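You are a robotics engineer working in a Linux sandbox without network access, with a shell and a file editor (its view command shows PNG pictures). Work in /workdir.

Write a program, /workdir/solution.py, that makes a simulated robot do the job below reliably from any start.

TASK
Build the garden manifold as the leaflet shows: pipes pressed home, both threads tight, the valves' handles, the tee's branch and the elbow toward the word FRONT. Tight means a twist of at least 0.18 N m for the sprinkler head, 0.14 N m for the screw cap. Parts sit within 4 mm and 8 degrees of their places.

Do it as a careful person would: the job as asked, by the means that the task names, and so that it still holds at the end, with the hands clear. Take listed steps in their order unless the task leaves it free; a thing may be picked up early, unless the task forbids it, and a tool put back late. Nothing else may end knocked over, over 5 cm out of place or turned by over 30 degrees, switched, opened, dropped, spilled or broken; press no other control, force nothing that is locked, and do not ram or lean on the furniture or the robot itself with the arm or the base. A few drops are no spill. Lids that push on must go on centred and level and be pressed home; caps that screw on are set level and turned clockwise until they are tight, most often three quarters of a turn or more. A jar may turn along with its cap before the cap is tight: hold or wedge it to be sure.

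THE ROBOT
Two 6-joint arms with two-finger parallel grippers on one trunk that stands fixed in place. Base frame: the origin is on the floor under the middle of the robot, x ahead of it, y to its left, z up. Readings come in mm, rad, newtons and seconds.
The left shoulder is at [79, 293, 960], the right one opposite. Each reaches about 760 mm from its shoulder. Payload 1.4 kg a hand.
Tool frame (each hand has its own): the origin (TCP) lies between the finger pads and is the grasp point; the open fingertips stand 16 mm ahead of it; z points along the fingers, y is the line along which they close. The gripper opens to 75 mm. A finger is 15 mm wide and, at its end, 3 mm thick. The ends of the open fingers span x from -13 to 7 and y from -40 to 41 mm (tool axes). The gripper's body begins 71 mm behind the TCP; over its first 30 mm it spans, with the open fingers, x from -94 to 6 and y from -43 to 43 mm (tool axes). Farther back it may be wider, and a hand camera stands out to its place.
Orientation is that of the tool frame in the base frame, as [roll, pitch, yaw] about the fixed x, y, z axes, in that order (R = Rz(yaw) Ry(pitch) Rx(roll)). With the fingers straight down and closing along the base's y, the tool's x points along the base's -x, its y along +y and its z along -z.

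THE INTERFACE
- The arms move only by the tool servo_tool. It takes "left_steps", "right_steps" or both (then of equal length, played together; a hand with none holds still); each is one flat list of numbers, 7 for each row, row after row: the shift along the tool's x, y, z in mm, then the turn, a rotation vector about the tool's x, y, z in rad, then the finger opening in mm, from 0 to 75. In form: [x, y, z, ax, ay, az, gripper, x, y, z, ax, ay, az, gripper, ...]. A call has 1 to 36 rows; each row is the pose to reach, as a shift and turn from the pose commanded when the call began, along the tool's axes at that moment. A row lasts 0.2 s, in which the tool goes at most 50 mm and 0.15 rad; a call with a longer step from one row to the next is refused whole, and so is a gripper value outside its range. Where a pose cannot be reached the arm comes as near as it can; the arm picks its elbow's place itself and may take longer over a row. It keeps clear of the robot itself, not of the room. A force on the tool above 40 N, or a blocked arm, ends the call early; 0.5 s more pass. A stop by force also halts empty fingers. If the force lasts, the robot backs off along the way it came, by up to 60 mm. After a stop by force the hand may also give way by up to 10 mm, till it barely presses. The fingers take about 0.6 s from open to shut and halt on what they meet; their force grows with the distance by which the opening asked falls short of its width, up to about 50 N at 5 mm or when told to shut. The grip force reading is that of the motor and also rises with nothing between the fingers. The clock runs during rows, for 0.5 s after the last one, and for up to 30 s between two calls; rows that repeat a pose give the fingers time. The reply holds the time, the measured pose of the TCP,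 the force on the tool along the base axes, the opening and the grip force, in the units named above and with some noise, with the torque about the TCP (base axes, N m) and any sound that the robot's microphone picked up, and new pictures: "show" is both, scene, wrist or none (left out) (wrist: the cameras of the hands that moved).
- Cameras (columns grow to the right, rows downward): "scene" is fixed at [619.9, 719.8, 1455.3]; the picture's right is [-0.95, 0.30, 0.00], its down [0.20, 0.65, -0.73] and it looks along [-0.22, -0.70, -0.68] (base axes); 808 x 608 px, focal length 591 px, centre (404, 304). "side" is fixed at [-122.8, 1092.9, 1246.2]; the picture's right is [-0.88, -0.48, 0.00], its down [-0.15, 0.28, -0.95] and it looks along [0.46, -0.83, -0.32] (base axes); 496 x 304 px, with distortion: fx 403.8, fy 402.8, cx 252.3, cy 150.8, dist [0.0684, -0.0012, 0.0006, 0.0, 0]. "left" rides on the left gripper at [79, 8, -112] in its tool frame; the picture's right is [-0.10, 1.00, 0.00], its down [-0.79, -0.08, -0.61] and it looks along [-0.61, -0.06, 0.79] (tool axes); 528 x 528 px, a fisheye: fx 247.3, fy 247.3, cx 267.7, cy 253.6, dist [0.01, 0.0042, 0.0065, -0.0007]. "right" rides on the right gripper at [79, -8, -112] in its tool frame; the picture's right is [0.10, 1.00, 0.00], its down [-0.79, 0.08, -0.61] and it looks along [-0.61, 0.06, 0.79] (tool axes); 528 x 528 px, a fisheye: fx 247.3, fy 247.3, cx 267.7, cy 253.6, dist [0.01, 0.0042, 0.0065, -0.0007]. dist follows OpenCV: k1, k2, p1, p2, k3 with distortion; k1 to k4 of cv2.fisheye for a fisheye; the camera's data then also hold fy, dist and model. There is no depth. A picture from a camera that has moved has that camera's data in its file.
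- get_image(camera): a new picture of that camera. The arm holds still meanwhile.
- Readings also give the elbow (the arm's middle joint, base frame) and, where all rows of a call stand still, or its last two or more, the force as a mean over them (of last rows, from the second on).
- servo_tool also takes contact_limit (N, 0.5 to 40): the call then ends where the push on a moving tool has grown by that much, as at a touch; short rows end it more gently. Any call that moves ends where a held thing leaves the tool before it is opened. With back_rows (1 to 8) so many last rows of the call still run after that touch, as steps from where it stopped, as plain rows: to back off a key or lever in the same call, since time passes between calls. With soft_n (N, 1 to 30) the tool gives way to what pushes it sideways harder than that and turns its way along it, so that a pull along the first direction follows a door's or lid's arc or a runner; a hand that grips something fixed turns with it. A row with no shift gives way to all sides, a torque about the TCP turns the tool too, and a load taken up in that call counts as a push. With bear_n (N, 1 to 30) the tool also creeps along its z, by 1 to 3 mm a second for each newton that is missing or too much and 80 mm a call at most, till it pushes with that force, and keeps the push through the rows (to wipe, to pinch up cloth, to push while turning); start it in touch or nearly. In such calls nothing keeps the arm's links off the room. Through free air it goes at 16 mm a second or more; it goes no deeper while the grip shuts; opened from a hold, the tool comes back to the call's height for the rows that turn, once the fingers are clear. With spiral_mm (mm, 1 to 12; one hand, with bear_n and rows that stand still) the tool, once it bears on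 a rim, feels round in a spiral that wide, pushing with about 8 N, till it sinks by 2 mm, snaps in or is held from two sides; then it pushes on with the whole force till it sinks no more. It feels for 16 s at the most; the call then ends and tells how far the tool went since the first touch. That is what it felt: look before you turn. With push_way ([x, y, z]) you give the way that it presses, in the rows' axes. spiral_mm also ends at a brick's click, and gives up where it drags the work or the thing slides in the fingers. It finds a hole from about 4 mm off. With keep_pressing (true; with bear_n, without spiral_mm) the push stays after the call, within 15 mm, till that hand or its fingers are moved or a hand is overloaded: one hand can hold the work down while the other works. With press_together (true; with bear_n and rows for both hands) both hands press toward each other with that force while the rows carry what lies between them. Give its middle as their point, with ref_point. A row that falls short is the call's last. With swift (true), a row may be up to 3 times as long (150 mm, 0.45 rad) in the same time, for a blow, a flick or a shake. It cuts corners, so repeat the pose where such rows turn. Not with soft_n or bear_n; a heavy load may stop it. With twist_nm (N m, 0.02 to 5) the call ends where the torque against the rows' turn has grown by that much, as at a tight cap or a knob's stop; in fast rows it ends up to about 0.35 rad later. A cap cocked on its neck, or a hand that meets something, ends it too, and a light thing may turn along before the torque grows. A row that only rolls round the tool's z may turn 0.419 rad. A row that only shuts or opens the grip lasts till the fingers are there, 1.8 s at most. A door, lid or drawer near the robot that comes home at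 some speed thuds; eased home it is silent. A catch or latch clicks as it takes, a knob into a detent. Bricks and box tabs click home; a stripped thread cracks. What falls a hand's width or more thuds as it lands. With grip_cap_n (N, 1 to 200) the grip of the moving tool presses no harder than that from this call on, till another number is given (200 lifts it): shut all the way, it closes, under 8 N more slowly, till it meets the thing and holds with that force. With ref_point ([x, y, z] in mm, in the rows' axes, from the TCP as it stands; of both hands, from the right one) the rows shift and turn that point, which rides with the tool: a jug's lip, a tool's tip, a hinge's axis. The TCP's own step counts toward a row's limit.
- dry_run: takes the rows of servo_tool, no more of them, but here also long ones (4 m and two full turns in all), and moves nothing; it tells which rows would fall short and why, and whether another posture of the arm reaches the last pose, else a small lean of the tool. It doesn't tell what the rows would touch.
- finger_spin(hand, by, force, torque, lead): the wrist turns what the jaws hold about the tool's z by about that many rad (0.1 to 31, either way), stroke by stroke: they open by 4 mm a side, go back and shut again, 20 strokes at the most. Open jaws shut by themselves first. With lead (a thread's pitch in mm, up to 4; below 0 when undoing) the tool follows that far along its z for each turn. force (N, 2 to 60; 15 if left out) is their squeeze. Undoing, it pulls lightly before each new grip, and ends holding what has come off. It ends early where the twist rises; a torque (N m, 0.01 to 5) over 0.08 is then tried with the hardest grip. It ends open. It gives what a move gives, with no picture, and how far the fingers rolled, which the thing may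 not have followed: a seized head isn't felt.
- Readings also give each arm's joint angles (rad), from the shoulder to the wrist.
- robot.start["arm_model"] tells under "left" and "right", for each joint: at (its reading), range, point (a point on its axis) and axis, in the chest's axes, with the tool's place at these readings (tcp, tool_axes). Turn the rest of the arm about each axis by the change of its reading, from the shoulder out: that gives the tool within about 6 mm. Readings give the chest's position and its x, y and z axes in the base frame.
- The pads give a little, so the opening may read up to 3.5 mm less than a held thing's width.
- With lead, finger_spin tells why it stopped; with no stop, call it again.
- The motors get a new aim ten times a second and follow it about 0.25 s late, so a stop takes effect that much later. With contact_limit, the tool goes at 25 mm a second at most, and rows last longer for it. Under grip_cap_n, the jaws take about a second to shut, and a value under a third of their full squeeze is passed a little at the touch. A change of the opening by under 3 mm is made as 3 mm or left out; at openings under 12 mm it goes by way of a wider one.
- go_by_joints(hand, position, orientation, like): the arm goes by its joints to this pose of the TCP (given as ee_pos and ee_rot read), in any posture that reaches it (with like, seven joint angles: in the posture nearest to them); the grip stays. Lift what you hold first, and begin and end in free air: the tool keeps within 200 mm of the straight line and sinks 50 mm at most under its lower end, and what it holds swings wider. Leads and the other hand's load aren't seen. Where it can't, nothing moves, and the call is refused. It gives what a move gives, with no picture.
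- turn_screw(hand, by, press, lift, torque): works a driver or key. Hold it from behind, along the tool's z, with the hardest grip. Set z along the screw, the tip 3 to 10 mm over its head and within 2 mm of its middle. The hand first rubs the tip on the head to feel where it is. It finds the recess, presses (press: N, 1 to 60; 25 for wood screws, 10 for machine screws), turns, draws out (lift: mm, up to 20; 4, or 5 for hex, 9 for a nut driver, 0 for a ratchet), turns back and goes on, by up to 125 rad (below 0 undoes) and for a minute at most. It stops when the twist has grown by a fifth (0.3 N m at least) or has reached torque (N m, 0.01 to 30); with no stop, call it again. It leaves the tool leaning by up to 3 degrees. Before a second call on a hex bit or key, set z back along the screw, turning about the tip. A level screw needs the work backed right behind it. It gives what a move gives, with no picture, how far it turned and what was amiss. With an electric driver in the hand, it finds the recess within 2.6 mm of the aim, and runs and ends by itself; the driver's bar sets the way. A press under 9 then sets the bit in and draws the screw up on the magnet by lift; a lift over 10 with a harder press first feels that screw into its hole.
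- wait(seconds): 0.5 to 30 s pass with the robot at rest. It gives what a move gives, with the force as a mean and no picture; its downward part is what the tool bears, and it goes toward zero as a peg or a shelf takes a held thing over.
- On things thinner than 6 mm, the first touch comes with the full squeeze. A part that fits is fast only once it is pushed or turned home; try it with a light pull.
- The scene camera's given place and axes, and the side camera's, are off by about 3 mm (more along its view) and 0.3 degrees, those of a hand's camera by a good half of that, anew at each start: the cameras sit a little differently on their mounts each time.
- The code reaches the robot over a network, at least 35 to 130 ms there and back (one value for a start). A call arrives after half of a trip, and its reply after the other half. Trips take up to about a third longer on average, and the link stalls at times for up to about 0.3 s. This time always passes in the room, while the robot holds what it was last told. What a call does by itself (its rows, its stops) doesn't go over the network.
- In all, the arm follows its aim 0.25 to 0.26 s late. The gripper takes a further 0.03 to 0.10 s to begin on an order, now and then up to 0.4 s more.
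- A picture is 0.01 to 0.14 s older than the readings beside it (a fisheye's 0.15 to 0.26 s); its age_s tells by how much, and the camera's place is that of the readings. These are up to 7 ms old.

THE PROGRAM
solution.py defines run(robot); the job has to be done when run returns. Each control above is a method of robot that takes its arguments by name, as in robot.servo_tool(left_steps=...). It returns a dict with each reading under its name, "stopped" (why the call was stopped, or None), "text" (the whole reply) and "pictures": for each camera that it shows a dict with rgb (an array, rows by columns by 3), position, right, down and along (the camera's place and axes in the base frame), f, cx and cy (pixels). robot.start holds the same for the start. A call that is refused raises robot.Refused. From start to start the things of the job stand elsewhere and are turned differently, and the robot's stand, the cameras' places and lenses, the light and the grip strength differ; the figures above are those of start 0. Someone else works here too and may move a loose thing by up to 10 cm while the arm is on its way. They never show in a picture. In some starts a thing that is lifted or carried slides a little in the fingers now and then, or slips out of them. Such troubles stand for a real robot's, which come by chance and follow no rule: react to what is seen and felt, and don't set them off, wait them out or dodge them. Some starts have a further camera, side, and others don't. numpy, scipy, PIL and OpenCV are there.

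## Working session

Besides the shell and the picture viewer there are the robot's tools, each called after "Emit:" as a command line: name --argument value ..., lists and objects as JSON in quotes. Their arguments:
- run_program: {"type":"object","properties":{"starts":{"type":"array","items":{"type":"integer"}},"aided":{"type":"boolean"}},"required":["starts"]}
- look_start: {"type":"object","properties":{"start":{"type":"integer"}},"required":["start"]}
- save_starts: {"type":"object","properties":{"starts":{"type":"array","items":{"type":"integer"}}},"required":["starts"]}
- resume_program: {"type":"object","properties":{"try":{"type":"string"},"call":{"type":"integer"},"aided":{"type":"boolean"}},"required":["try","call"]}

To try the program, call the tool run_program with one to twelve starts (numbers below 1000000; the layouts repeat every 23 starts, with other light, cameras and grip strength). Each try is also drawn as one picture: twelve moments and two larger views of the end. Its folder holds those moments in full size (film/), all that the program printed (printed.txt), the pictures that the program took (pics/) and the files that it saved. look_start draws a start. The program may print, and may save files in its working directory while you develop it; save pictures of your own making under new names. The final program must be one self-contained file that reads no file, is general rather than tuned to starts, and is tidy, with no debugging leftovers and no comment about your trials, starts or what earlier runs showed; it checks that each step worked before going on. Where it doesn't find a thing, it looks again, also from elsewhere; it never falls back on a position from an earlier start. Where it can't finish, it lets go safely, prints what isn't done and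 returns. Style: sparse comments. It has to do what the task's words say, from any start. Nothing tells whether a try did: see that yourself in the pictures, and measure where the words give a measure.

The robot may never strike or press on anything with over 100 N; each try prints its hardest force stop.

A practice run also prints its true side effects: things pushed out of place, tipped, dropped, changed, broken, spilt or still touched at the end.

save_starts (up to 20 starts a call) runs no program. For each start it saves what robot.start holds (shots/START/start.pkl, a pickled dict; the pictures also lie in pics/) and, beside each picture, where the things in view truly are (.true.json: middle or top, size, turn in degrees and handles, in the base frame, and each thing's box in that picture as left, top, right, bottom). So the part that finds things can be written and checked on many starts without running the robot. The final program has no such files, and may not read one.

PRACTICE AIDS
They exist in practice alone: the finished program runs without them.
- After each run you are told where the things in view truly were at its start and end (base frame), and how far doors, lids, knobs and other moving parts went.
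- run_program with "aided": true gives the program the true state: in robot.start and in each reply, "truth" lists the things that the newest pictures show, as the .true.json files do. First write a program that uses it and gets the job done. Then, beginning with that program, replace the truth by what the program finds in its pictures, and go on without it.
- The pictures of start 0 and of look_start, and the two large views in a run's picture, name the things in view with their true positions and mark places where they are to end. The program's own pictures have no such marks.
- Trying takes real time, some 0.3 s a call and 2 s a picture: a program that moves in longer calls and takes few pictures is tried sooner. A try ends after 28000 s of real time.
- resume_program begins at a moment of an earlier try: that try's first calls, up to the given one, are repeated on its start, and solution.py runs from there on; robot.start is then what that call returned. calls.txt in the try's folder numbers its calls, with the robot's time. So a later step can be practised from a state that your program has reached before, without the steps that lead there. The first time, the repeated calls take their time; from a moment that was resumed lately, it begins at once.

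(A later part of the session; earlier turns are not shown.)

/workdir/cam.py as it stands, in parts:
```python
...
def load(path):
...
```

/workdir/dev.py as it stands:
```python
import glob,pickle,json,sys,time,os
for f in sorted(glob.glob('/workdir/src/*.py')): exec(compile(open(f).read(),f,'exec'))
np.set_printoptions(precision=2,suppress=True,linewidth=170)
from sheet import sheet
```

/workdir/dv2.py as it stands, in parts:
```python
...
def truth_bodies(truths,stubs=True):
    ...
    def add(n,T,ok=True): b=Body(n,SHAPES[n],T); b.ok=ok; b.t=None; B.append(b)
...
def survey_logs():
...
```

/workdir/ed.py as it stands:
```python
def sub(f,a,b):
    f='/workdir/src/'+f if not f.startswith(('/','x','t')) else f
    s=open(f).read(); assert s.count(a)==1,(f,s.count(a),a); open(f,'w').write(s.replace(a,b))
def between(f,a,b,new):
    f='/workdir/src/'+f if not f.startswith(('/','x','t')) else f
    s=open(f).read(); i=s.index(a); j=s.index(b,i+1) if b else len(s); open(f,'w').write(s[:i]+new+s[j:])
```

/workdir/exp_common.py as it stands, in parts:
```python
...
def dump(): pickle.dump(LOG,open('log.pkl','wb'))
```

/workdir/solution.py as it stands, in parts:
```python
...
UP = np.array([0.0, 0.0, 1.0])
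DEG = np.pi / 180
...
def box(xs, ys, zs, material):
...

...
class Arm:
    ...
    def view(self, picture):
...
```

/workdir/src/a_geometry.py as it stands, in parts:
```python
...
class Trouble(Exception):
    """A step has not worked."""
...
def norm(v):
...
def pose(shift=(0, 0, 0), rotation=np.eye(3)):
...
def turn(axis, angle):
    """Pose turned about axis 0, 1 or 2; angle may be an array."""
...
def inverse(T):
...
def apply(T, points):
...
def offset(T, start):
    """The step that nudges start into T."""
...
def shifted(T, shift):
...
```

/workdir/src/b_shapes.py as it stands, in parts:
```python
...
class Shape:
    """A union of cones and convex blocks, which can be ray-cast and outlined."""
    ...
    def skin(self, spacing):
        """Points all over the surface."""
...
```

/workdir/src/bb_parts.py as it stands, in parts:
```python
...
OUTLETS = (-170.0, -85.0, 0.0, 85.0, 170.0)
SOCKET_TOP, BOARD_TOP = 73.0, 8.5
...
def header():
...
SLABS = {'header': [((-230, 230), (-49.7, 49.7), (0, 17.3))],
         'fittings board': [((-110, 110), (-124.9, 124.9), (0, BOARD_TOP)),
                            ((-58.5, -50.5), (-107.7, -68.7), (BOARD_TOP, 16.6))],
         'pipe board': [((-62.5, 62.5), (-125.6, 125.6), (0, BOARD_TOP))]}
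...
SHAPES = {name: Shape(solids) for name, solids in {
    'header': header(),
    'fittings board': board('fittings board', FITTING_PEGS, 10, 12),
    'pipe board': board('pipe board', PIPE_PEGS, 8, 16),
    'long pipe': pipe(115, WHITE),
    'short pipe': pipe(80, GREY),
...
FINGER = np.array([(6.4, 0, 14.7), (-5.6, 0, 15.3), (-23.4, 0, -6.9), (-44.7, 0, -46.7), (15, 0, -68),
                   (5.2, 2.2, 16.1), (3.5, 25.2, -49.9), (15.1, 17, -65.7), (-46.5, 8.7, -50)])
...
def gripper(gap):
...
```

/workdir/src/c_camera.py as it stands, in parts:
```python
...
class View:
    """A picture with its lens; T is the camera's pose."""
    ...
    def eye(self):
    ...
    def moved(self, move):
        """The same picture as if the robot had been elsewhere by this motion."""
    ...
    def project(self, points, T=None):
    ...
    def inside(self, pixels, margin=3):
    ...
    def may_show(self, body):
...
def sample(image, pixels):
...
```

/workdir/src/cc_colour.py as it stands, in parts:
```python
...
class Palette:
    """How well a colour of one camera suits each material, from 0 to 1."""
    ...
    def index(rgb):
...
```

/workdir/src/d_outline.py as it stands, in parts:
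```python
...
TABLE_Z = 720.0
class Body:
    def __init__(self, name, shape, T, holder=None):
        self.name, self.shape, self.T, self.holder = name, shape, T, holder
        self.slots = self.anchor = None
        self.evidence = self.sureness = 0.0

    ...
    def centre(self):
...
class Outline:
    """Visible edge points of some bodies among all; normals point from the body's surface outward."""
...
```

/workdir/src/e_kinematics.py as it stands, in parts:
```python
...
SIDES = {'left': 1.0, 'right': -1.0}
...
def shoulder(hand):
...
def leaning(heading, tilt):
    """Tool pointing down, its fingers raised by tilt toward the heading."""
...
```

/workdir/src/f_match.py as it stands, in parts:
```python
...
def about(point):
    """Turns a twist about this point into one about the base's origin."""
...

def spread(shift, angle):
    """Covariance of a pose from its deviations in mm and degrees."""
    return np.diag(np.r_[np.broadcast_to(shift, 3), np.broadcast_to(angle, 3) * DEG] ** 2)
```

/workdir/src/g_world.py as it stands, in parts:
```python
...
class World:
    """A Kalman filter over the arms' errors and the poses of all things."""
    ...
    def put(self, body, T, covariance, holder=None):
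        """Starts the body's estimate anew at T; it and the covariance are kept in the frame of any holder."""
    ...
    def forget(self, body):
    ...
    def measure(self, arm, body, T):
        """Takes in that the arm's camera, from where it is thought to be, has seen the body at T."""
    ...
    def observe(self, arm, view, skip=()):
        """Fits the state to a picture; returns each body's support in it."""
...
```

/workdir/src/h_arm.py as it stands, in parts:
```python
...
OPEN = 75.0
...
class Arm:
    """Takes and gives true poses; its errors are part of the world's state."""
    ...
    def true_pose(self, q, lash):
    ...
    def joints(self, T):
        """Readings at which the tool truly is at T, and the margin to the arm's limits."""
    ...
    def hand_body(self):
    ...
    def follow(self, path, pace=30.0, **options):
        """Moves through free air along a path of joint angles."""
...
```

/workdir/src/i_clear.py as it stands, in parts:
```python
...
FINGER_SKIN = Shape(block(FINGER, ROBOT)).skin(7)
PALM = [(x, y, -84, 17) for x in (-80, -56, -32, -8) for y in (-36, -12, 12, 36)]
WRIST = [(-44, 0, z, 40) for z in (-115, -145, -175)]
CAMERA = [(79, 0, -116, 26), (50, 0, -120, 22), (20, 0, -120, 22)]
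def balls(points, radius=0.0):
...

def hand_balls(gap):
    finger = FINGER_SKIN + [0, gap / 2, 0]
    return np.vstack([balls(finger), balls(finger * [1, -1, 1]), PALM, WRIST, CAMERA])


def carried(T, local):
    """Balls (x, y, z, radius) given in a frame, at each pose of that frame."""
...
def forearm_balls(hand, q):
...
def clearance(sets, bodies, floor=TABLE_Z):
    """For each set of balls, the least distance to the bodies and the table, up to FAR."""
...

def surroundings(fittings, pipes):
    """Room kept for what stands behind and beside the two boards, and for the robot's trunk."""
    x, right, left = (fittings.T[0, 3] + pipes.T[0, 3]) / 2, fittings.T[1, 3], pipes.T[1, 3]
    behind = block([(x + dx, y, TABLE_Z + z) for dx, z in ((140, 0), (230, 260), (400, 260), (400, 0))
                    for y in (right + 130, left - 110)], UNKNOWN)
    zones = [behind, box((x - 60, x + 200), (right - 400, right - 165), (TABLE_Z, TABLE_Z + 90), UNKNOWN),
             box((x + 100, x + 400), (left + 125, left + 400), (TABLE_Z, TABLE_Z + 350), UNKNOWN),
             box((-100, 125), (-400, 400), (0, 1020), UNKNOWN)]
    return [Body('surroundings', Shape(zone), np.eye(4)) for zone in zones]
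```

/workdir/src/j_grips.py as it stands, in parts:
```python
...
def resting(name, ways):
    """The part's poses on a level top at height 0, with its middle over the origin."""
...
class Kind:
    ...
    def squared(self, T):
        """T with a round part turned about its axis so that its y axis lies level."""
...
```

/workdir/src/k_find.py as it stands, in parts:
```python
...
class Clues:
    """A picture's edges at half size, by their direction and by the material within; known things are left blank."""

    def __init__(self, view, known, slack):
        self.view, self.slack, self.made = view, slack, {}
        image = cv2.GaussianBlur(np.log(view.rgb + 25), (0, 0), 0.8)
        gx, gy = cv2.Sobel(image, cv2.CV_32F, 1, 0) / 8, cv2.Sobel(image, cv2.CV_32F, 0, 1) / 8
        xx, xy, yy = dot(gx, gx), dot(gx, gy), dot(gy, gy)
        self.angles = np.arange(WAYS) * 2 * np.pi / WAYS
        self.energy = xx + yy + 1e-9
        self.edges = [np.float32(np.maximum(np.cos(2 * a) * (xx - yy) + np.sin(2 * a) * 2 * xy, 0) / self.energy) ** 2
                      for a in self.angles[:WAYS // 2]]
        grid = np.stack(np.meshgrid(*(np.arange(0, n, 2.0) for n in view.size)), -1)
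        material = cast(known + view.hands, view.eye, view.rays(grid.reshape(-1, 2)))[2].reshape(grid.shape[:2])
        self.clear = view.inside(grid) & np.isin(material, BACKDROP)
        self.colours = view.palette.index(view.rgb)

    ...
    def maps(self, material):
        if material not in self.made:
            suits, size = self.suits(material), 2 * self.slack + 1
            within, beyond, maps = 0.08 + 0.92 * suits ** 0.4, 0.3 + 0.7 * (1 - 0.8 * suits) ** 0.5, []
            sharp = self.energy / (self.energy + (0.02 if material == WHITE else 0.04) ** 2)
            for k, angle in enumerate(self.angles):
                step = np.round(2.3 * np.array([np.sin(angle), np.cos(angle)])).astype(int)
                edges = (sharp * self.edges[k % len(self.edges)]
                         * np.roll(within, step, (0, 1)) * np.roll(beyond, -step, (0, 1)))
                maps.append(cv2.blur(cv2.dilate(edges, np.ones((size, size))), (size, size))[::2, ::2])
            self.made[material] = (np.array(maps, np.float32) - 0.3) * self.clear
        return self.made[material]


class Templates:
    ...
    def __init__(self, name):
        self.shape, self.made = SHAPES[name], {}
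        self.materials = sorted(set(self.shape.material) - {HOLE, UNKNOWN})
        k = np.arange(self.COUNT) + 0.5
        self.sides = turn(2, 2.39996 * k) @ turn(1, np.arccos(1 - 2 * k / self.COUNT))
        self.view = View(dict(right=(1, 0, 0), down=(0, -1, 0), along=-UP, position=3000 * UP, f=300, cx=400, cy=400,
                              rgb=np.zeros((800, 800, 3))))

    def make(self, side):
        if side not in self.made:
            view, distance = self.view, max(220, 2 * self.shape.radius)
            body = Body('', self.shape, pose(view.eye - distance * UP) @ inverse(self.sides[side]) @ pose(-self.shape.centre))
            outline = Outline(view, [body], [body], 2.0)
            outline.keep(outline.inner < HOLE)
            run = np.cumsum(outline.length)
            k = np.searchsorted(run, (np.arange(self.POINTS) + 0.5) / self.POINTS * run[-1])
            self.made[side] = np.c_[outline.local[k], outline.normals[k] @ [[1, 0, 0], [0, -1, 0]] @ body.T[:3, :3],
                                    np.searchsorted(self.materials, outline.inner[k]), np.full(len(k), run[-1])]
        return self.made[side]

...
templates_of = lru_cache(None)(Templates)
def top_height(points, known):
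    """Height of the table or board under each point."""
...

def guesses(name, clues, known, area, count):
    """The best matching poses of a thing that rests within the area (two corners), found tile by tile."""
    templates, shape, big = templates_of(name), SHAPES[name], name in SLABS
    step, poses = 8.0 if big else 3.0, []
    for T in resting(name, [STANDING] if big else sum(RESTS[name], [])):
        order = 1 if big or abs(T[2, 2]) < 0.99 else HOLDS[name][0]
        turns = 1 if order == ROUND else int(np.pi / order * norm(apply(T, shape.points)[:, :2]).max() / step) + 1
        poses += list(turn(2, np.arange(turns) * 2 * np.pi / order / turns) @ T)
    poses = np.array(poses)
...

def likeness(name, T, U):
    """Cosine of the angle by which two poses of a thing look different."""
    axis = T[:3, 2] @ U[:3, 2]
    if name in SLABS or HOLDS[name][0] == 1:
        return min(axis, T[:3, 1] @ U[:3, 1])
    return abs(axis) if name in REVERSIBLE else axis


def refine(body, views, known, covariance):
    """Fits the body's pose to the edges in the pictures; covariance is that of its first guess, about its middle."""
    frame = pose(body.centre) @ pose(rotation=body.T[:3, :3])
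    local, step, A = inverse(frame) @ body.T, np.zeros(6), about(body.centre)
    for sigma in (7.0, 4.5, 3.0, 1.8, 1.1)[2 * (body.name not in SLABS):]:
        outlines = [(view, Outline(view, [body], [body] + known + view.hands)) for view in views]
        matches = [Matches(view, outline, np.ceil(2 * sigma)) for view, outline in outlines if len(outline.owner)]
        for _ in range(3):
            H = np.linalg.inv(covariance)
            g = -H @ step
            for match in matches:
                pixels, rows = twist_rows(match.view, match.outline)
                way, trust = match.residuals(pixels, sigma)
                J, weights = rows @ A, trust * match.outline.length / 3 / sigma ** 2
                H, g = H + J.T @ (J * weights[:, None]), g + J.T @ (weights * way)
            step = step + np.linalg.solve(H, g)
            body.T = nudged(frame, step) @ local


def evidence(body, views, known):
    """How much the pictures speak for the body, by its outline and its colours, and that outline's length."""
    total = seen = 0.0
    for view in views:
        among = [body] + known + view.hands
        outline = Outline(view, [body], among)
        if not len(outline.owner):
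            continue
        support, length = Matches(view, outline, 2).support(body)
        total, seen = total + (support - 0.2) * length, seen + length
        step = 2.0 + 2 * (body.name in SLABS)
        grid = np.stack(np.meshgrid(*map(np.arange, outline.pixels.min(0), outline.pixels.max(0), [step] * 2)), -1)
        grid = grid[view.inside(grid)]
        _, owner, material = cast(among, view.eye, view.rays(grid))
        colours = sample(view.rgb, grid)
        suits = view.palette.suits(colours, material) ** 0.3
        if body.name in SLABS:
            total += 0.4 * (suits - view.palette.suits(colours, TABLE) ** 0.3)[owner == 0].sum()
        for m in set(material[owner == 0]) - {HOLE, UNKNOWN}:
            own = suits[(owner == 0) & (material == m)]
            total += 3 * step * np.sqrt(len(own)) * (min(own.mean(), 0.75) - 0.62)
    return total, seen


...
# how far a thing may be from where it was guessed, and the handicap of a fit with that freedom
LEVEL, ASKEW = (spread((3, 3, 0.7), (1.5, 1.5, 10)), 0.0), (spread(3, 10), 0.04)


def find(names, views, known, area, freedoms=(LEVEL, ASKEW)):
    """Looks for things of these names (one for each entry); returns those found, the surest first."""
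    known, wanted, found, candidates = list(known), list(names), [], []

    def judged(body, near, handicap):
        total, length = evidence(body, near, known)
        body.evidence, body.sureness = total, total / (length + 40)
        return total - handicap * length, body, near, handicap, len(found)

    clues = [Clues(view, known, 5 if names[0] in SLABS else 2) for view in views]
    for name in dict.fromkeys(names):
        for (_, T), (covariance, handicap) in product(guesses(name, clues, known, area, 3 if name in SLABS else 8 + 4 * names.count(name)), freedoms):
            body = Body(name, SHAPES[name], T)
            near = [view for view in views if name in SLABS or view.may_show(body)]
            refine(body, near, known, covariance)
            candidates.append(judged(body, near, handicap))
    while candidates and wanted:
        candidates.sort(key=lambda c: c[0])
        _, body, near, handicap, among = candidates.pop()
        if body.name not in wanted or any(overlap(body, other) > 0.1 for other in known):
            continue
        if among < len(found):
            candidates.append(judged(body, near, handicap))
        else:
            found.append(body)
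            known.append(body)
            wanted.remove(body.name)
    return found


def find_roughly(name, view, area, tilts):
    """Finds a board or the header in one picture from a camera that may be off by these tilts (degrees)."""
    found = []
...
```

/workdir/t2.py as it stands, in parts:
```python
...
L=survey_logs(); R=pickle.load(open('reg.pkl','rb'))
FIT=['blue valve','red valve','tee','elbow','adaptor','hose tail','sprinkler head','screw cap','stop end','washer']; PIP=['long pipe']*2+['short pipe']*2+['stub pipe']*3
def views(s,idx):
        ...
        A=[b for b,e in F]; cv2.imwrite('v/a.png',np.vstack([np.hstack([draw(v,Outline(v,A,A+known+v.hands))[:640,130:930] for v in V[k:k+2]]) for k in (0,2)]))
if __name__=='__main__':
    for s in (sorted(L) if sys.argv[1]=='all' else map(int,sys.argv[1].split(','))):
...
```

```bash
cd /workdir; python - <<'E'
from ed import *
between('k_find.py','def find_roughly',None,'''def find_slab(name, view, area, height, tilt):
    """Finds a board or the header by its colour against the table; it may seem off by this height and tilt."""
    (_, x), (_, y), (_, z) = SLABS[name][0]
    grid = np.stack(np.meshgrid(np.arange(-x - 21, x + 24, 6), np.arange(-y - 21, y + 24, 6), z / 2), -1).reshape(-1, 3)
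    beyond = (np.abs(grid[:, :2]) - [x, y]).max(1)
    random = np.random.default_rng(0)
    chosen = random.permutation(np.flatnonzero(beyond > -24))[:500]
    grid, signs = grid[chosen], -np.sign(beyond[chosen])
    own = view.palette.suits(view.rgb, PLANK if name == 'header' else WOOD)
    mask = cv2.GaussianBlur(own ** 0.3 - view.palette.suits(view.rgb, TABLE) ** 0.3, (0, 0), 1.5)
    steps, results = np.array([15, 15, height, tilt * DEG, tilt * DEG, 10 * DEG]), []
    for yaw in (-150, -90, -30):
        tries = np.c_[random.uniform(*area, (2000, 2)), np.zeros((2000, 3)), random.normal(yaw, 25, 2000) * DEG]
        for k in range(18):
            poses = pose(tries[:, :3] + TABLE_Z * UP) @ turn(0, tries[:, 3]) @ turn(1, tries[:, 4]) @ turn(2, tries[:, 5])
            pixels = view.project(apply(poses, grid))
            scores = (sample(mask, pixels) * view.inside(pixels)) @ signs / len(signs)
            scores -= 0.002 * norm(tries[:, 2:5] / steps[2:5]) ** 2
            best = np.argsort(-scores)[:20]
            tries = np.repeat(tries[best], 15, 0) + random.normal(size=(300, 6)) * steps * 0.86 ** k
        results.append((scores[best[0]], poses[best[0]]))
    score, T = max(results, key=lambda result: result[0])
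    T = T @ turn(2, np.pi * (T[0, 1] < 0))
    bodies = [Body(name, SHAPES[name], T @ turn(2, angle)) for angle in (0, np.pi)[:1 + (name == 'header')]]
    for body in bodies:
        refine(body, [view], [], spread((5, 5, min(height, 5)), (min(tilt, 1.5), min(tilt, 1.5), 2)))
        body.sureness = score
    return max(bodies, key=lambda body: evidence(body, [view], [])[0])
''')
sub('k_find.py','''        colours = sample(view.rgb, grid)
        suits = view.palette.suits(colours, material) ** 0.3
        if body.name in SLABS:
            total += 0.4 * (suits - view.palette.suits(colours, TABLE) ** 0.3)[owner == 0].sum()
''','''        suits = view.palette.suits(sample(view.rgb, grid), material) ** 0.3
''')
sub('k_find.py','''        step = 2.0 + 2 * (body.name in SLABS)
''','')
sub('k_find.py','[step] * 2','[2, 2]')
sub('k_find.py','total += 3 * step * np.sqrt','total += 6 * np.sqrt')
sub('k_find.py','for sigma in (7.0, 4.5, 3.0, 1.8, 1.1)[2 * (body.name not in SLABS):]:','for sigma in (3.0, 1.8, 1.1):')
sub('k_find.py','''        body.evidence, body.sureness = total, total / (length + 40)
''','''        body.sureness = total / (length + 40)
''')
sub('d_outline.py','self.evidence = self.sureness = 0.0','self.sureness = 0.0')
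sub('k_find.py','3 if name in SLABS else 8 + 4 * names.count(name))','8 + 4 * names.count(name))')
sub('k_find.py','if name in SLABS or view.may_show(body)','if view.may_show(body)')
sub('k_find.py','Clues(view, known, 5 if names[0] in SLABS else 2)','Clues(view, known)')
sub('k_find.py','''known, slack):
        self.view, self.slack, self.made = view, slack, {}''','''known):
        self.view, self.made = view, {}''')
sub('k_find.py','suits, size = self.suits(material), 2 * self.slack + 1','suits = self.suits(material)')
sub('k_find.py','np.ones((size, size))), (size, size))','np.ones((5, 5))), (5, 5))')
sub('k_find.py','''def find(names, views, known, area, freedoms=(LEVEL, ASKEW)):''','''def find(names, views, known, area):''')
sub('k_find.py','names.count(name)), freedoms)','names.count(name)), FREEDOMS)')
sub('k_find.py','LEVEL, ASKEW = (spread','FREEDOMS = (spread')
sub('k_find.py','''    if name in SLABS or HOLDS[name][0] == 1:''','''    if HOLDS[name][0] == 1:''')
sub('k_find.py','''view, distance = self.view, max(220, 2 * self.shape.radius)
            body = Body('', self.shape, pose(view.eye - distance * UP) @ inverse(self.sides[side]) @ pose(-self.shape.centre))
            outline = Outline(view, [body], [body], 2.0)''','''body = Body('', self.shape, inverse(self.sides[side]) @ pose(-self.shape.centre))
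            outline = Outline(self.view, [body], [body], 2.0)''')
sub('k_find.py','''position=3000 * UP, f=300, cx=400, cy=400,
                              rgb=np.zeros((800, 800, 3))))''','''position=220 * UP, f=300, cx=150, cy=150,
                              rgb=np.zeros((300, 300, 3))))''')
between('k_find.py','def guesses(','def likeness','''STEP, TILE = 3.0, 42.0


def guesses(name, clues, known, area, count):
    """The best matching poses of a part that rests within the area (two corners), found tile by tile."""
    templates, shape, poses = templates_of(name), SHAPES[name], []
    for T in resting(name, sum(RESTS[name], [])):
        order = HOLDS[name][0] if abs(T[2, 2]) > 0.99 else 1
        turns = 1 if order == ROUND else int(np.pi / order * norm(apply(T, shape.points)[:, :2]).max() / STEP) + 1
        poses += list(turn(2, np.arange(turns) * 2 * np.pi / order / turns) @ T)
    poses = np.array(poses)
    points, middles = apply(poses, shape.points), apply(poses, shape.centre[None])[:, 0, 2]
    levels = 8 * np.unique(np.round(middles / 8 + 0.5))[:, None, None] * UP
    feet = np.take_along_axis(points, np.argsort(points[..., 2] + np.arange(points.shape[1]) % 4 * 6, 1)[:, :24, None], 1)
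    tile = np.stack(np.meshgrid(*[np.arange(-TILE / 2, TILE / 2, STEP)] * 2, 0), -1).reshape(-1, 3)
    span = int((TILE + 2 * shape.radius) / 3) + 3
    around = 1.5 * np.stack(np.meshgrid(*[np.arange(-span, span + 1)] * 2, 0, indexing='ij'), -1).reshape(-1, 3)
    under = np.int32(np.round((tile[:, None] + feet[:, None])[..., :2] / 1.5) + span) @ np.int32([2 * span + 1, 1])
    patches, found = [c.patches(templates.materials) for c in clues], []
    for x, y in product(*(np.arange(low + TILE / 2, high + TILE / 2, TILE) for low, high in zip(*area))):
        middle, seen, votes = np.array([x, y, TABLE_Z]), [], 0
        for c, patch in zip(clues, patches):
            pixels = c.view.project(middle + tile + levels) / 2
            clear = sample(np.float32(c.clear), pixels)
            if clear.max() > 0.5 and norm(c.view.eye - middle) < 380:
                seen.append(c)
                votes = votes + clear * (sample(patch, pixels) - 0.25)
        if np.max(votes) > 0:
            lift = (top_height(middle + around, known)[under] - feet[:, None, :, 2]).max(-1) - TABLE_Z
            shifts = tile + lift[..., None] * UP
            scores = sum(templates.scores(c, shifted(poses, middle), shifts) for c in seen) / np.sqrt(len(seen))
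            found += [(scores[k].max(), shifted(poses[k], middle + shifts[k, scores[k].argmax()]))
                      for k in np.argsort(-scores.max(1))[:40]]
    chosen = []
    for _, T in sorted(found, key=lambda f: -f[0]):
        near = [U for U in chosen if norm(apply(T, shape.centre) - apply(U, shape.centre)) < 5 * STEP]
        if len(near) < 4 and all(likeness(name, T, U) < np.cos(25 * DEG) for U in near):
            chosen.append(T)
        if len(chosen) == count:
            break
    return chosen


''')
sub('k_find.py','for (_, T), (covariance','for T, (covariance')
E
cat > t6.py <<'E'
from dv2 import *
L=survey_logs(); R=pickle.load(open('reg.pkl','rb'))
for s in sorted(L)[int(sys.argv[1])::2]:
    B=truth_bodies([l['truth'] for l in L[s]]); out=[]
    for i in (0,1):
        l=L[s][i]; v=View(l['pic']); v.hands=[Body('hand',gripper(75),l['pose'])]; v.palette=Palette(v); t=time.time(); y=SIDES[l['hand']]
        F=[find_slab(n,v,((330,min(y*200,y*540)),(600,max(y*200,y*540))),10,3.5) for n in ['fittings board','pipe board']]
        for b in F:
            u=[u for u in B if u.name==b.name][0]; e=offset(R[s,i][0]@inverse(v.T)@b.T,u.T); out.append('%s %.2f d%.0f a%.1f'%(b.name[:4],b.sureness,norm(e[:3]),norm(e[3:])/DEG))
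        v=v.moved(R[s,i][0]@inverse(v.T)); b=find_slab('header',v,((330,-150),(620,170)),3,.7); u=[u for u in B if u.name==b.name][0]; e=offset(b.T,u.T); out.append('H %.2f d%.0f a%.1f'%(b.sureness,norm(e[:3]),norm(e[3:])/DEG))
        out.append('%.0fs |'%(time.time()-t))
    print(s,' '.join(out),flush=True)
E
export OMP_NUM_THREADS=1 OPENBLAS_NUM_THREADS=1; (python t6.py 0 > o1.txt 2>&1 & python t6.py 1 > o2.txt 2>&1; wait); cat o1.txt o2.txt | sed 's/ d[0-9][0-9][0-9] a[0-9.]*//g'
```

```text
33 fitt 0.47 pipe 0.71 d2 a0.5 H 0.50 d5 a0.7 6s | fitt 0.65 d3 a0.5 pipe 0.54 H 0.55 d1 a0.3 5s |
46 fitt 0.43 pipe 0.68 d4 a0.6 H 0.49 d4 a0.3 6s | fitt 0.61 d3 a0.7 pipe 0.53 H 0.48 d3 a0.9 5s |
48 fitt 0.52 pipe 0.76 d2 a0.9 H 0.58 d2 a0.4 5s | fitt 0.67 d1 a0.4 pipe 0.52 H 0.63 d1 a0.5 6s |
50 fitt 0.39 pipe 0.71 d1 a1.2 H 0.55 d2 a0.4 6s | fitt 0.70 d1 a0.4 pipe 0.56 H 0.58 d1 a0.5 6s |
52 fitt 0.51 pipe 0.75 d1 a1.3 H 0.69 d0 a0.2 6s | fitt 0.68 d1 a0.4 pipe 0.55 H 0.66 d1 a0.4 6s |
54 fitt 0.43 pipe 0.73 d3 a1.3 H 0.55 d1 a0.2 6s | fitt 0.71 d2 a0.5 pipe 0.56 H 0.61 d2 a0.3 6s |
56 fitt 0.48 pipe 0.71 d1 a0.7 H 0.54 d3 a0.4 6s | fitt 0.66 d1 a0.6 pipe 0.54 H 0.59 d1 a0.2 6s |
58 fitt 0.49 pipe 0.76 d2 a1.2 H 0.59 d2 a0.4 6s | fitt 0.72 d1 a0.2 pipe 0.62 H 0.69 d0 a0.2 6s |
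60 fitt 0.50 pipe 0.76 d2 a1.0 H 0.56 d2 a0.4 6s | fitt 0.70 d1 a0.1 pipe 0.55 H 0.60 d1 a0.2 6s |
63 fitt 0.48 pipe 0.73 d2 a1.8 H 0.69 d1 a0.5 6s | fitt 0.67 d2 a0.8 pipe 0.55 H 0.68 d0 a0.2 6s |
65 fitt 0.49 pipe 0.73 d1 a0.7 H 0.62 d2 a0.2 6s | fitt 0.68 d0 a0.5 pipe 0.63 H 0.57 d2 a0.7 6s |
67 fitt 0.48 pipe 0.77 d2 a0.8 H 0.64 d1 a0.2 6s | fitt 0.67 d0 a0.5 pipe 0.55 H 0.62 d1 a0.4 6s |
38 fitt 0.41 pipe 0.75 d2 a0.9 H 0.73 d1 a0.2 6s | fitt 0.67 d0 a0.4 pipe 0.56 H 0.45 d1 a0.5 5s |
47 fitt 0.45 pipe 0.70 d2 a0.8 H 0.55 d3 a0.6 6s | fitt 0.70 d1 a0.3 pipe 0.55 H 0.62 d0 a0.3 6s |
49 fitt 0.47 pipe 0.76 d1 a1.8 H 0.55 d3 a0.4 6s | fitt 0.72 d2 a0.4 pipe 0.52 H 0.60 d2 a0.4 6s |
51 fitt 0.43 pipe 0.70 d2 a1.4 H 0.68 d2 a0.4 6s | fitt 0.66 d0 a0.4 pipe 0.57 H 0.60 d2 a0.6 6s |
53 fitt 0.42 pipe 0.71 d1 a1.2 H 0.67 d1 a0.3 6s | fitt 0.73 d2 a0.8 pipe 0.58 H 0.63 d2 a0.3 6s |
55 fitt 0.50 pipe 0.70 d1 a0.5 H 0.54 d5 a0.8 6s | fitt 0.71 d1 a0.8 pipe 0.57 H 0.61 d2 a0.3 6s |
57 fitt 0.44 pipe 0.71 d1 a0.5 H 0.48 d4 a0.6 6s | fitt 0.64 d2 a0.3 pipe 0.58 H 0.47 d3 a0.9 6s |
59 fitt 0.43 pipe 0.73 d3 a1.1 H 0.48 d2 a0.7 6s | fitt 0.67 d1 a0.6 pipe 0.57 H 0.51 d3 a0.8 6s |
62 fitt 0.46 pipe 0.72 d1 a1.1 H 0.50 d3 a0.4 6s | fitt 0.66 d1 a0.4 pipe 0.57 H 0.49 d2 a0.7 6s |
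64 fitt 0.39 pipe 0.68 d0 a0.6 H 0.54 d3 a0.3 6s | fitt 0.63 d3 a0.4 pipe 0.52 H 0.52 d3 a0.4 6s |
66 fitt 0.45 pipe 0.71 d2 a1.3 H 0.59 d2 a0.3 6s | fitt 0.55 d3 a0.6 pipe 0.46 H 0.52 d1 a0.3 6s |
68 fitt 0.44 pipe 0.74 d3 a0.9 H 0.61 d1 a0.3 6s | fitt 0.68 d2 a0.4 pipe 0.59 H 0.52 d4 a0.4 6s |
```

```bash
cd /workdir; cat > src/l_paths.py <<'E'


# ---------------------------------------------------------------- ways through the room

LEVERS = np.array([500, 500, 420, 240, 170, 90])


def bearing(arm, point):
    x, y, _ = point - shoulder(arm.hand)
    return np.arctan2(y, x)


def room(arm, q, local, obstacles):
    """Clearance of the forearm and of the balls on the tool at these joint angles."""
    return np.minimum(clearance(carried(arm.true_pose(q, 0), local), obstacles),
                      clearance(forearm_balls(arm.hand, q), obstacles))


def path_to(arm, goal, local, obstacles, edge):
    """A short clear path of joint angles to the goal, which keeps beyond x = edge where it can."""
    nodes = [arm.q, goal]
    ends, spare = arm.true_pose(np.array(nodes), 0), room(arm, np.array(nodes), local, obstacles)
    for T in ends:
        heading = bearing(arm, T[:3, 3])
        outward = turn(2, heading)[:3, 0]
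        stops = [shifted(T @ pose([0, 0, -back]), rise * UP) for back in (0, 45) for rise in (15, 50, 100, 160, 230)]
        stops += [pose(shoulder(arm.hand) + 400 * outward + rise * UP) @ leaning(heading, 0.6) for rise in (0, 70, 140)]
        for stop in stops:
            q, margin = arm.joints(shifted(stop, -np.arange(0, 200, 20)[:, None] * outward))
            nodes += list(q[margin > 0.04][:1])
    nodes = np.array(nodes)
    lengths = norm((nodes[:, None] - nodes) * LEVERS)
    costs, tried = lengths + 30, set()
    while True:
        total, before = dijkstra(costs, indices=1, return_predecessors=True)
        if np.isinf(total[0]):
            raise Trouble('no clear way for the %s arm' % arm.hand)
        route = [0]
        while route[-1] != 1:
            route.append(before[route[-1]])
        untried = [(i, j) for i, j in zip(route, route[1:]) if (i, j) not in tried]
        if not untried:
            return nodes[route[1:]]
        for i, j in untried:
            q = np.linspace(nodes[i], nodes[j], int(lengths[i, j] / 14) + 3)[1:-1]
            places = arm.true_pose(q, 0)[:, :3, 3]
            needed = np.minimum((spare - 1.5 + 0.15 * norm(places[:, None] - ends[:, :3, 3])).min(1), 16)
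            clear = (room(arm, q, local, obstacles) >= needed).all()
            costs[i, j] = costs[j, i] = costs[i, j] * (1 + 2 * np.mean(places[:, 0] < edge)) if clear else np.inf
            tried |= {(i, j), (j, i)}
E
cat > src/m_cell.py <<'E'


# ---------------------------------------------------------------- the work place: moving about and looking

FITTINGS = ['screw cap', 'adaptor', 'blue valve', 'red valve', 'tee', 'washer', 'sprinkler head', 'hose tail', 'elbow',
            'stop end']
PIPES = ['long pipe'] * 2 + ['short pipe'] * 2 + ['stub pipe'] * 3
GAZE = np.array([-0.17, 0, 0.985])


def around(point, half):
    return np.array([point[:2] - half, point[:2] + half])


class Cell:
    """Both arms and all that is known of the things before them."""

    def __init__(self, robot):
        self.world = World()
        self.arms = [Arm(robot, self.world, hand) for hand in SIDES]
        self.parts = [Body(name, SHAPES[name], np.eye(4)) for name in FITTINGS + PIPES]
        self.slabs = {name: Body(name, SHAPES[name], np.eye(4)) for name in SLABS}
        self.header, self.zones, self.spots, self.parked = self.slabs['header'], [], [], set()
        self.table = np.array([[230.0, -650], [680, 650]])

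    def other(self, arm):
        return self.arms[arm is self.arms[0]]

    def held(self, arm):
        return next((part for part in self.parts if part.holder is arm), None)

    def loose(self):
        return [part for part in self.parts if part in self.world.bodies and not part.holder]

    def obstacles(self, *but):
        return [body for body in self.world.bodies if body not in but and not isinstance(body.holder, Arm)] + self.zones

    def load(self, arm, opening=None):
        """Balls that cover the hand and what it holds."""
        part = self.held(arm)
        if part:
            return np.vstack([hand_balls(arm.gap), carried(inverse(arm.T) @ part.T, kind_of(part.name).skin)])
        return np.vstack([hand_balls(arm.gap), hand_balls(opening or arm.gap)])

    def travel(self, arm, T, opening=None, look=False, alone=True):
        """Takes the tool to T by a clear way; the other arm first makes room if this one is to be alone."""
        if alone:
            self.park(self.other(arm))
        goal, margin = arm.joints(T)
        if margin < 0:
            raise Trouble('out of reach of the %s arm' % arm.hand)
        obstacles = self.obstacles() + [self.other(arm).hand_body()]
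        path = path_to(arm, goal, self.load(arm, opening), obstacles, self.table[0, 0] + 25 if self.held(arm) else 0)
        self.parked.discard(arm)
        if not arm.follow(path, opening=opening, look=look):
            raise Trouble('the %s arm was stopped on its way' % arm.hand)

    def park(self, arm):
        if arm not in self.parked:
            self.travel(arm, pose([270, 450 * SIDES[arm.hand], 1030]) @ leaning(0, 10 * DEG), alone=False)
            self.parked.add(arm)

    def lookout(self, arm, point, swing, tilt, distance):
        """A pose from which the hand's camera has the point in plain view, if there is one."""
        far, tilts = (a.ravel() for a in np.meshgrid(distance + np.arange(0, 150, 20), tilt + np.arange(0, 0.8, 0.08),
                                                     indexing='ij'))
        T = leaning(bearing(arm, point) + swing, tilts)
        T = shifted(T, point - far[:, None] * (T[:, :3, :3] @ GAZE) - (T @ arm.mount)[:, :3, 3])
        q, margin = arm.joints(T)
        obstacles = self.obstacles() + [self.other(arm).hand_body()]
        for k in np.flatnonzero(margin > 0.1):
            if room(arm, q[k:k + 1], self.load(arm, OPEN), obstacles) > 16:
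                return T[k]

    def look_at(self, shots):
        """Pictures of places, each given as point, swing, tilt and distance."""
        taken = []
        for point, *how in shots:
            for arm in sorted(self.arms, key=lambda arm: norm(point - shoulder(arm.hand))):
                T = self.lookout(arm, point, *how)
                if T is not None:
                    self.travel(arm, T, None if self.held(arm) else OPEN, look=True, alone=point[1] * SIDES[arm.hand] < 150)
                    base = min((b for b in self.slabs.values() if b in self.world.bodies), key=lambda b: norm(b.centre - point))
                    taken.append((arm.view, base, inverse(base.T)))
                    break
        return [view.moved(base.T @ then) for view, base, then in taken]

    def sight(self, arm, body, seen):
        """Takes in a board or the header as found in the arm's last picture."""
        if body not in self.world.bodies:
            flat = pose([*seen.T[:2, 3], TABLE_Z]) @ turn(2, np.arctan2(seen.T[1, 0], seen.T[0, 0]))
            self.world.put(body, flat, spread((60, 60, 0.3), (0.15, 0.15, 20)))
        self.world.measure(arm, body, seen.T)
        self.world.observe(arm, arm.view)

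    def find_boards(self):
        names = ['pipe board', 'fittings board']
        for x, y, z in ((370, 330, 1000), (350, 400, 1030), (400, 280, 1020), (320, 350, 980)):
            seen = []
            for arm in self.arms:
                side = SIDES[arm.hand]
                self.travel(arm, pose([x, y * side, z]) @ leaning(0, 10 * DEG), OPEN, look=True, alone=False)
                seen.append([find_slab(name, arm.view, around(np.array([470, 370 * side]), 170), 10, 3.5) for name in names])
            pair = max([seen[0][0], seen[1][1]], [seen[0][1], seen[1][0]], key=lambda pair: sum(b.sureness for b in pair))
            if min(board.sureness for board in pair) > 0.5:
                break
        else:
            raise Trouble('the two boards were not found')
        for arm, board in zip(self.arms, pair):
            self.sight(arm, self.slabs[board.name], board)
        left, right = (self.slabs[board.name].T[:3, 3] for board in pair)
        self.table = np.array([[(left[0] + right[0]) / 2 - 168, right[1] - 185], [(left[0] + right[0]) / 2 + 160, left[1] + 190]])
        self.zones = surroundings(left, right)

    def find_header(self):
        """Finds the header with each hand in turn, and free spots on the table before it."""
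        area = np.array([[self.table[0, 0] + 80, -150], [self.table[1, 0] - 40, 170]])
        if self.header.slots is not None:
            area = around(self.header.T[:3, 3], 110)
        self.world.forget(self.header)
        self.zones.append(Body('room', Shape(box(area[:, 0], area[:, 1] + [-170, 170], (TABLE_Z, self.summit()), UNKNOWN)), np.eye(4)))
        try:
            for arm in self.arms:
                for swing in (0.5, 0.2, 0.8):
                    T = self.lookout(arm, np.r_[area.mean(0), TABLE_Z], swing * SIDES[arm.hand], 0.3, 340)
                    if T is not None:
                        self.travel(arm, T, None if self.held(arm) else OPEN, look=True)
                        seen = find_slab('header', arm.view, area, 5, 1.5)
                        if seen.sureness > 0.35 and (self.header not in self.world.bodies or seen.T[:3, 0] @ self.header.T[:3, 0] > 0):
                            self.sight(arm, self.header, seen)
                            self.spots = self.spots or self.free_spots(arm.view)
                            break
        finally:
            self.zones.pop()
        if self.header not in self.world.bodies:
            raise Trouble('the header was not found')

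    def summit(self):
        return max([TABLE_Z + 95] + [apply(p.T, p.shape.points)[:, 2].max() for p in self.parts if isinstance(p.holder, Body)])

    def free_spots(self, view):
        ring = np.array([(x, y, 0) for x in range(-30, 31, 10) for y in range(-30, 31, 10)])
        spots = [np.array([x, y, TABLE_Z]) for x in self.table[0, 0] + np.array([45, 85, 130]) for y in range(-140, 211, 70)]
        return [spot for spot in spots if view.inside(view.project(spot + ring)).all()
                and np.mean(view.palette.suits(sample(view.rgb, view.project(spot + ring)), TABLE) > 0.03) > 0.8]

    def search(self, parts, area):
        """Looks for these parts within the area, and closer at those it is not sure of; returns the ones not found."""
        parts, area, inspected = list(parts), np.clip(area, *self.table), []
        for part in parts:
            self.world.forget(part)
        top = TABLE_Z + BOARD_TOP + 2 * max(part.shape.half.max() for part in parts)
        self.zones.append(Body('room', Shape(box(*area.T, (TABLE_Z, top), UNKNOWN)), np.eye(4)))
        try:
            xs, ys = (np.linspace(low, high, 2 * max(2, round((high - low) / 140)) + 1)[1::2] for low, high in area.T)
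            views = self.look_at([(np.array([x, y, TABLE_Z + 20]), 0.3 * (-1) ** (i + j), 0.1 + 0.2 * (x > xs[0]), 200)
                                  for j, y in enumerate(ys) for i, x in enumerate(xs[::(-1) ** j])])
            for _ in range(5):
                doubtful = []
                for body in find([part.name for part in parts], views, self.world.bodies, area):
                    plain = body.T[2, 2] > 0.99 and body.T[2, 3] > TABLE_Z + 5 and body.sureness > 0.25
                    if plain or (body.sureness > 0.1 and any(norm(body.centre - point) < 30 for point in inspected)):
                        part = next(part for part in parts if part.name == body.name)
                        self.world.put(part, body.T, about_middle(body, spread((1.5, 1.5, 0.7), (2, 2, 3))))
                        parts.remove(part)
                    elif all(norm(body.centre - point) >= 30 for point in inspected):
                        doubtful.append(body.centre)
                if not doubtful:
                    break
                inspected += doubtful
                views += self.look_at([(point, swing, 0.45, 160) for point in doubtful for swing in (-0.8, 0.8)])
        finally:
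            self.zones.pop()
        return parts

    def search_boards(self):
        for name, names in (('pipe board', PIPES), ('fittings board', FITTINGS)):
            board = self.slabs[name]
            half = np.abs(board.T[:2, :2]) @ board.shape.half[:2] + (45, 85)
            self.search([part for part in self.parts if part.name in names and not part.holder], around(board.T[:3, 3], half))
E
cat > src/n_routes.py <<'E'


# ---------------------------------------------------------------- routes of a part from hand to hand

BACK, LIFT, HOP = 32.0, 30.0, 1.5
SPINS = turn(2, np.radians(EVERY_SPIN))
TIPS = np.array([(*corner, 0) for corner in FINGER[[0, 1, 2]]] + PALM + CAMERA)


class Grips:
    """The grips to choose from; the last may be one that a hand has already."""

    def __init__(self, part):
        kind, self.part = kind_of(part.name), part
        self.tools, self.widths, self.costs = kind.grips, kind.widths, kind.costs
        self.slack = np.zeros(len(self.costs))
        if isinstance(part.holder, Arm):
            self.tools = np.vstack([self.tools, [inverse(part.T) @ part.holder.T]])
            self.widths, self.costs = np.r_[self.widths, part.holder.gap + 1], np.r_[self.costs, np.inf]
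            self.slack = np.r_[self.slack, 1]


class Station:
    """A place for a part, with the cost of holding it there by each arm, in each pose, with each grip."""

    def __init__(self, cell, grips, poses, lift=LIFT, work=0.0, extra=0.0):
        self.cell, self.grips, self.poses, self.lift, self.work, self.extra = cell, grips, poses, lift, work, extra
        self.tools = poses[:, None] @ grips.tools
        self.cost = np.full((2,) + self.tools.shape[:2], np.inf)
        self.play = np.zeros(self.cost.shape)
        up = self.tools[..., 2, :]
        lowest = (up[..., :3] @ TIPS[:, :3].T - TIPS[:, 3]).min(-1) + up[..., 3]
        fair = (lowest > TABLE_Z - 1) & (np.abs(up[..., 1]) < 0.75) & (up[..., 2] < -0.3)
        tools, slack = self.tools[fair], np.broadcast_to(grips.slack, fair.shape)[fair]
        tilt = np.arccos(np.clip(-tools[:, 2, 2], -1, 1))
        for cost, arm in zip(self.cost, cell.arms):
            q, margins = arm.joints(np.array([tools, tools @ pose([0, 0, -BACK]), shifted(tools, lift * UP)]))
            margin, reach = margins.min(0) + 0.04 * slack, norm(tools[:, :2, 3] - shoulder(arm.hand)[:2])
            cost[fair] = np.where(margin > 0.06, 0.04 / np.maximum(margin, 0.06) + 0.1 * q[0, :, 4] ** 2 + 0.04 * q[0, :, 5] ** 2
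                                  + (0.3 + 0.5 * work) * tilt ** 2 + 0.5 * tools[:, 2, 1] ** 2
                                  + (0.2 + 0.8 * work) * (reach / 600) ** 4, np.inf)
        self.best = self.cost.min(1)

    def check(self, side, k, grip):
        """Adds the cost of tight room to one choice; returns whether that had been done before."""
        if self.play[side, k, grip]:
            return True
        arm, tool, width = self.cell.arms[side], self.tools[k, grip], self.grips.widths[grip]
        obstacles = self.cell.obstacles(self.grips.part)
        backed = tool @ pose(np.outer([0, -0.2, -0.5, -1], BACK * UP))
        raised = shifted(tool, np.outer([0.5, 1], self.lift * UP))
        q = arm.joints(np.vstack([backed, raised]))[0]
        wide = min(room(arm, q, np.array(PALM + WRIST + CAMERA), obstacles).min() - 3,
                   clearance(carried(raised, finger_balls(width)), obstacles).min() + 2)
        options = []
        for play, cost in ((PLAY, 0.0), (PLAY / 2, 0.4)):
            fingers = carried(backed, finger_balls(width + play))
            gap = min(wide, clearance(fingers, obstacles).min()) + 1.5 * self.grips.slack[grip]
            options.append((cost + 0.8 * np.exp(-gap / 3) if gap > 0.5 else np.inf, play))
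        cost, self.play[side, k, grip] = min(options)
        self.cost[side, k, grip] += cost
        self.best[side, grip] = self.cost[side, :, grip].min()
        return False

    def choose(self, side, grip):
        return side, self.cost[side, :, grip].argmin(), grip


def resting_stations(cell, grips):
    """Stations on the free spots of the table."""
    name, stations = grips.part.name, []
    kind, ways, obstacles = kind_of(name), RESTS[name][0], cell.obstacles(grips.part)
    for spot, (way, T) in product(cell.spots, zip(ways, resting(name, ways))):
        steady = way == STANDING or HOLDS[name][0] == 1
        yaws = np.arange(0, 360 / (HOLDS[name][0] if way == STANDING else 1 + (name in REVERSIBLE)), 30)
        poses = shifted(turn(2, yaws * DEG) @ T, spot)
        gaps = clearance(carried(poses, kind.skin), obstacles, -np.inf)
        for U in poses[(gaps > 20) & (apply(poses, kind.skin[:, :3])[..., 0].min(1) > cell.table[0, 0] + 22)]:
            stations.append(Station(cell, grips, U @ kind.alike, extra=HOP + 0.8 * (not steady)))
    return stations


def plan(cell, part, goal):
    """The cheapest route to the goal: its cost, and for each station on it the arm, the pose and the grip."""
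    grips, kind, holder = Grips(part), kind_of(part.name), part.holder
    end = Station(cell, grips, goal.seat() @ (SPINS if HOLDS[part.name][0] > 1 else SPINS[:1]), goal.depth + 14, 1.0)
    start = None if holder else Station(cell, grips, kind.squared(part.T) @ kind.alike)
    rests = None
    for _ in range(4000):
        togo, via = end.best, np.full(end.best.shape, -1)
        if rests:
            there = np.array([rest.best for rest in rests])
            for _ in range(3):
                onward = (there + grips.costs + togo).min((1, 2)) + [rest.extra for rest in rests]
                through = there + onward[:, None, None]
                via, togo = np.where(through.min(0) < togo, through.argmin(0), via), np.minimum(through.min(0), togo)
        route, station = [], start
        choice = (cell.arms.index(holder), len(grips.costs) - 1) if holder else None
        cost = togo[choice] if holder else (start.best + grips.costs + togo).min()
        if rests is None and cost > HOP + 1.2:
            rests = resting_stations(cell, grips)
            continue
        while station is not end and np.isfinite(cost):
            if station:
                choice = np.unravel_index((station.best + grips.costs + togo).argmin(), togo.shape)
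                route.append((station, station.choose(*choice)))
            station = end if via[choice] < 0 else rests[via[choice]]
            route.append((station, station.choose(*choice)))
        if all([station.check(*choice) for station, choice in route]):
            return cost, route
    return np.inf, []
E
python - <<'E'
from ed import *
sub('i_clear.py','''def hand_balls(gap):
    finger = FINGER_SKIN + [0, gap / 2, 0]
    return np.vstack([balls(finger), balls(finger * [1, -1, 1]), PALM, WRIST, CAMERA])
''','''def finger_balls(gap):
    finger = FINGER_SKIN + [0, gap / 2, 0]
    return balls(np.vstack([finger, finger * [1, -1, 1]]))


def hand_balls(gap):
    return np.vstack([finger_balls(gap), PALM, WRIST, CAMERA])
''')
sub('i_clear.py','''def surroundings(fittings, pipes):''','''def surroundings(left, right):''')
sub('i_clear.py','''    x, right, left = (fittings.T[0, 3] + pipes.T[0, 3]) / 2, fittings.T[1, 3], pipes.T[1, 3]''','''    x, left, right = (left[0] + right[0]) / 2, left[1], right[1]''')
sub('f_match.py','''def spread(''','''def about_middle(body, covariance):
    """A covariance about the body's middle as one about its origin."""
    A = about(body.centre - body.T[:3, 3])
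    return A @ covariance @ A.T


def spread(''')
E
cat > src/o_joints.py <<'E'


# ---------------------------------------------------------------- the leaflet

# the parts in the order of fitting, each with its outlet, counted from the brass end
LEAFLET = [('screw cap', 4), ('long pipe', 0), ('short pipe', 1), ('short pipe', 2), ('long pipe', 3),
           ('adaptor', 0), ('blue valve', 1), ('red valve', 2), ('tee', 3), ('washer', 0), ('sprinkler head', 0),
           ('stub pipe', 1), ('stub pipe', 2), ('stub pipe', 3), ('hose tail', 1), ('elbow', 2), ('stop end', 3)]
# how far a part goes past the mouth of what takes it
DEPTHS = {'screw cap': 11.8, 'washer': 13.7, 'sprinkler head': 10.7}


class Goal:
    """Where a part belongs: on the header's outlet or on the part below it."""

    def __init__(self, header, name, outlet, below):
        self.header, self.name, self.depth = header, name, DEPTHS.get(name, 22.3)
        self.parent = below or header
        self.mouth = (0, 0, 2 * below.shape.half[2]) if below else (OUTLETS[outlet], 0, 93.1 if outlet == 4 else SOCKET_TOP)

    def seat(self):
        return pose(apply(self.parent.T, self.mouth), self.header.T[:3, :3]) @ pose(-self.depth * UP)
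E
cat > t8.py <<'E'
from t2 import *
class FakeRobot:
    def __init__(s,st): s.start=st
def make(s):
    st=pickle.load(open(f'shots/{s%23}/start.pkl','rb')); c=Cell(FakeRobot(st)); B=truth_bodies([l['truth'] for l in L[s]]); known=[b for b in B if b.name in SLABS]
    for b in known: c.world.put(c.slabs[b.name],b.T,spread(1,1))
    left,right=c.slabs['pipe board'].T[:3,3],c.slabs['fittings board'].T[:3,3]; c.zones=surroundings(left,right)
    c.table=np.array([[(left[0]+right[0])/2-168,right[1]-185],[(left[0]+right[0])/2+160,left[1]+190]])
    c.spots=[np.array([x,y,TABLE_Z]) for x in c.table[0,0]+np.array([45,85,130]) for y in range(-140,211,70)]
    f=f'v/found{s}.pkl'
    if not os.path.exists(f):
        F=[]
        for side in (0,1):
            p=c.slabs[['pipe board','fittings board'][side]].T[:2,3]; F+=find(FIT if side else PIP,views(s,[side,2+side,4+side,6+side]),known,(p-[190,190],p+[190,220]))
        pickle.dump([(b.name,b.T,b.sureness) for b in F],open(f,'wb'))
    for n,T,su in pickle.load(open(f,'rb')):
        p=next(p for p in c.parts if p.name==n and p not in c.world.bodies); u=min([u for u in B if u.name==n],key=lambda u:norm(u.T[:3,3]-T[:3,3]))
        if n in('adaptor','stop end') and (norm(u.centre-apply(T,u.shape.centre))>5 or abs(u.T[2,2]-T[2,2])>.3): T=u.T
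        c.world.put(p,T,spread(1,1))
    return c
def describe(c,route):
    o=[]
    for st,(side,k,g) in route:
        T=st.tools[k,g]; P=st.poses[k]; o.append('%s%d'%('LR'[side],np.degrees(np.arccos(-T[2,2])))+('@%d'%norm(T[:2,3]-shoulder(c.arms[side].hand)[:2]) if st.work else '')+('' if P[2,2]>.98 else '_'))
    return ' '.join(o)
if __name__=='__main__':
  for s in map(int,sys.argv[1].split(',')):
    c=make(s); tops={}; out=[]; t=time.time()
    for n,o in LEAFLET:
        g=Goal(c.header,n,o,tops.get(o)); P=[(plan(c,p,g),p) for p in c.loose() if p.name==n]; (cost,route),p=min(P,key=lambda x:x[0][0])
        out.append('%s %.1f %s'%(n[:4],cost,describe(c,route)) if cost>float(sys.argv[2]) else ''); c.world.put(p,g.seat(),spread(1,1),g.parent)
        if n!='washer': tops[o]=p
    print(s%23,'%.0fs'%(time.time()-t),'; '.join(x for x in out if x),flush=True)
E
export OMP_NUM_THREADS=1 OPENBLAS_NUM_THREADS=1; (python t8.py 46 0 > o1.txt 2>&1 & python t8.py 51 0 > o2.txt 2>&1; wait); cat o1.txt o2.txt
```

```text
0 37s scre 1.5 R12_ R14@533; long 1.1 L22 L22@510; shor 1.2 L22 L22@530; shor inf ; long 2.0 L37 L37@606; adap 2.0 L52 L52@510; blue 3.3 R60 R59@662; red  2.2 R44 R45@610; tee 2.0 R37 R37@566; wash inf ; spri 3.5 R7 R7 L22 L22@507; stub 1.3 L29 L30@530; stub 1.6 L37 L37@563; stub 2.2 L45 L45@606; hose 3.3 R8 R7 L30 L30@527; elbo 2.6 R53 R52@607; stop 6.6 R47_ R45_ R29_ R59@562
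5 18s scre 1.3 R8_ R37@495; long 2.7 L45 L45@655; shor 1.5 L29 L30@575; shor inf ; long 0.8 L7 L7@421; adap 0.5 R15 R14@417; blue 0.9 R0 R0@414; red  0.9 R0 R0@428; tee 1.1 R22 R22@457; wash 0.7 R7 R7@415; spri 0.8 R8 R7@416; stub 1.3 R37 R37@414; stub 1.0 L22 L22@497; stub 0.8 L15 L14@421; hose 0.7 R15 R14@412; elbo 2.1 R22 R22@440; stop 1.0 R22 R22@455
```

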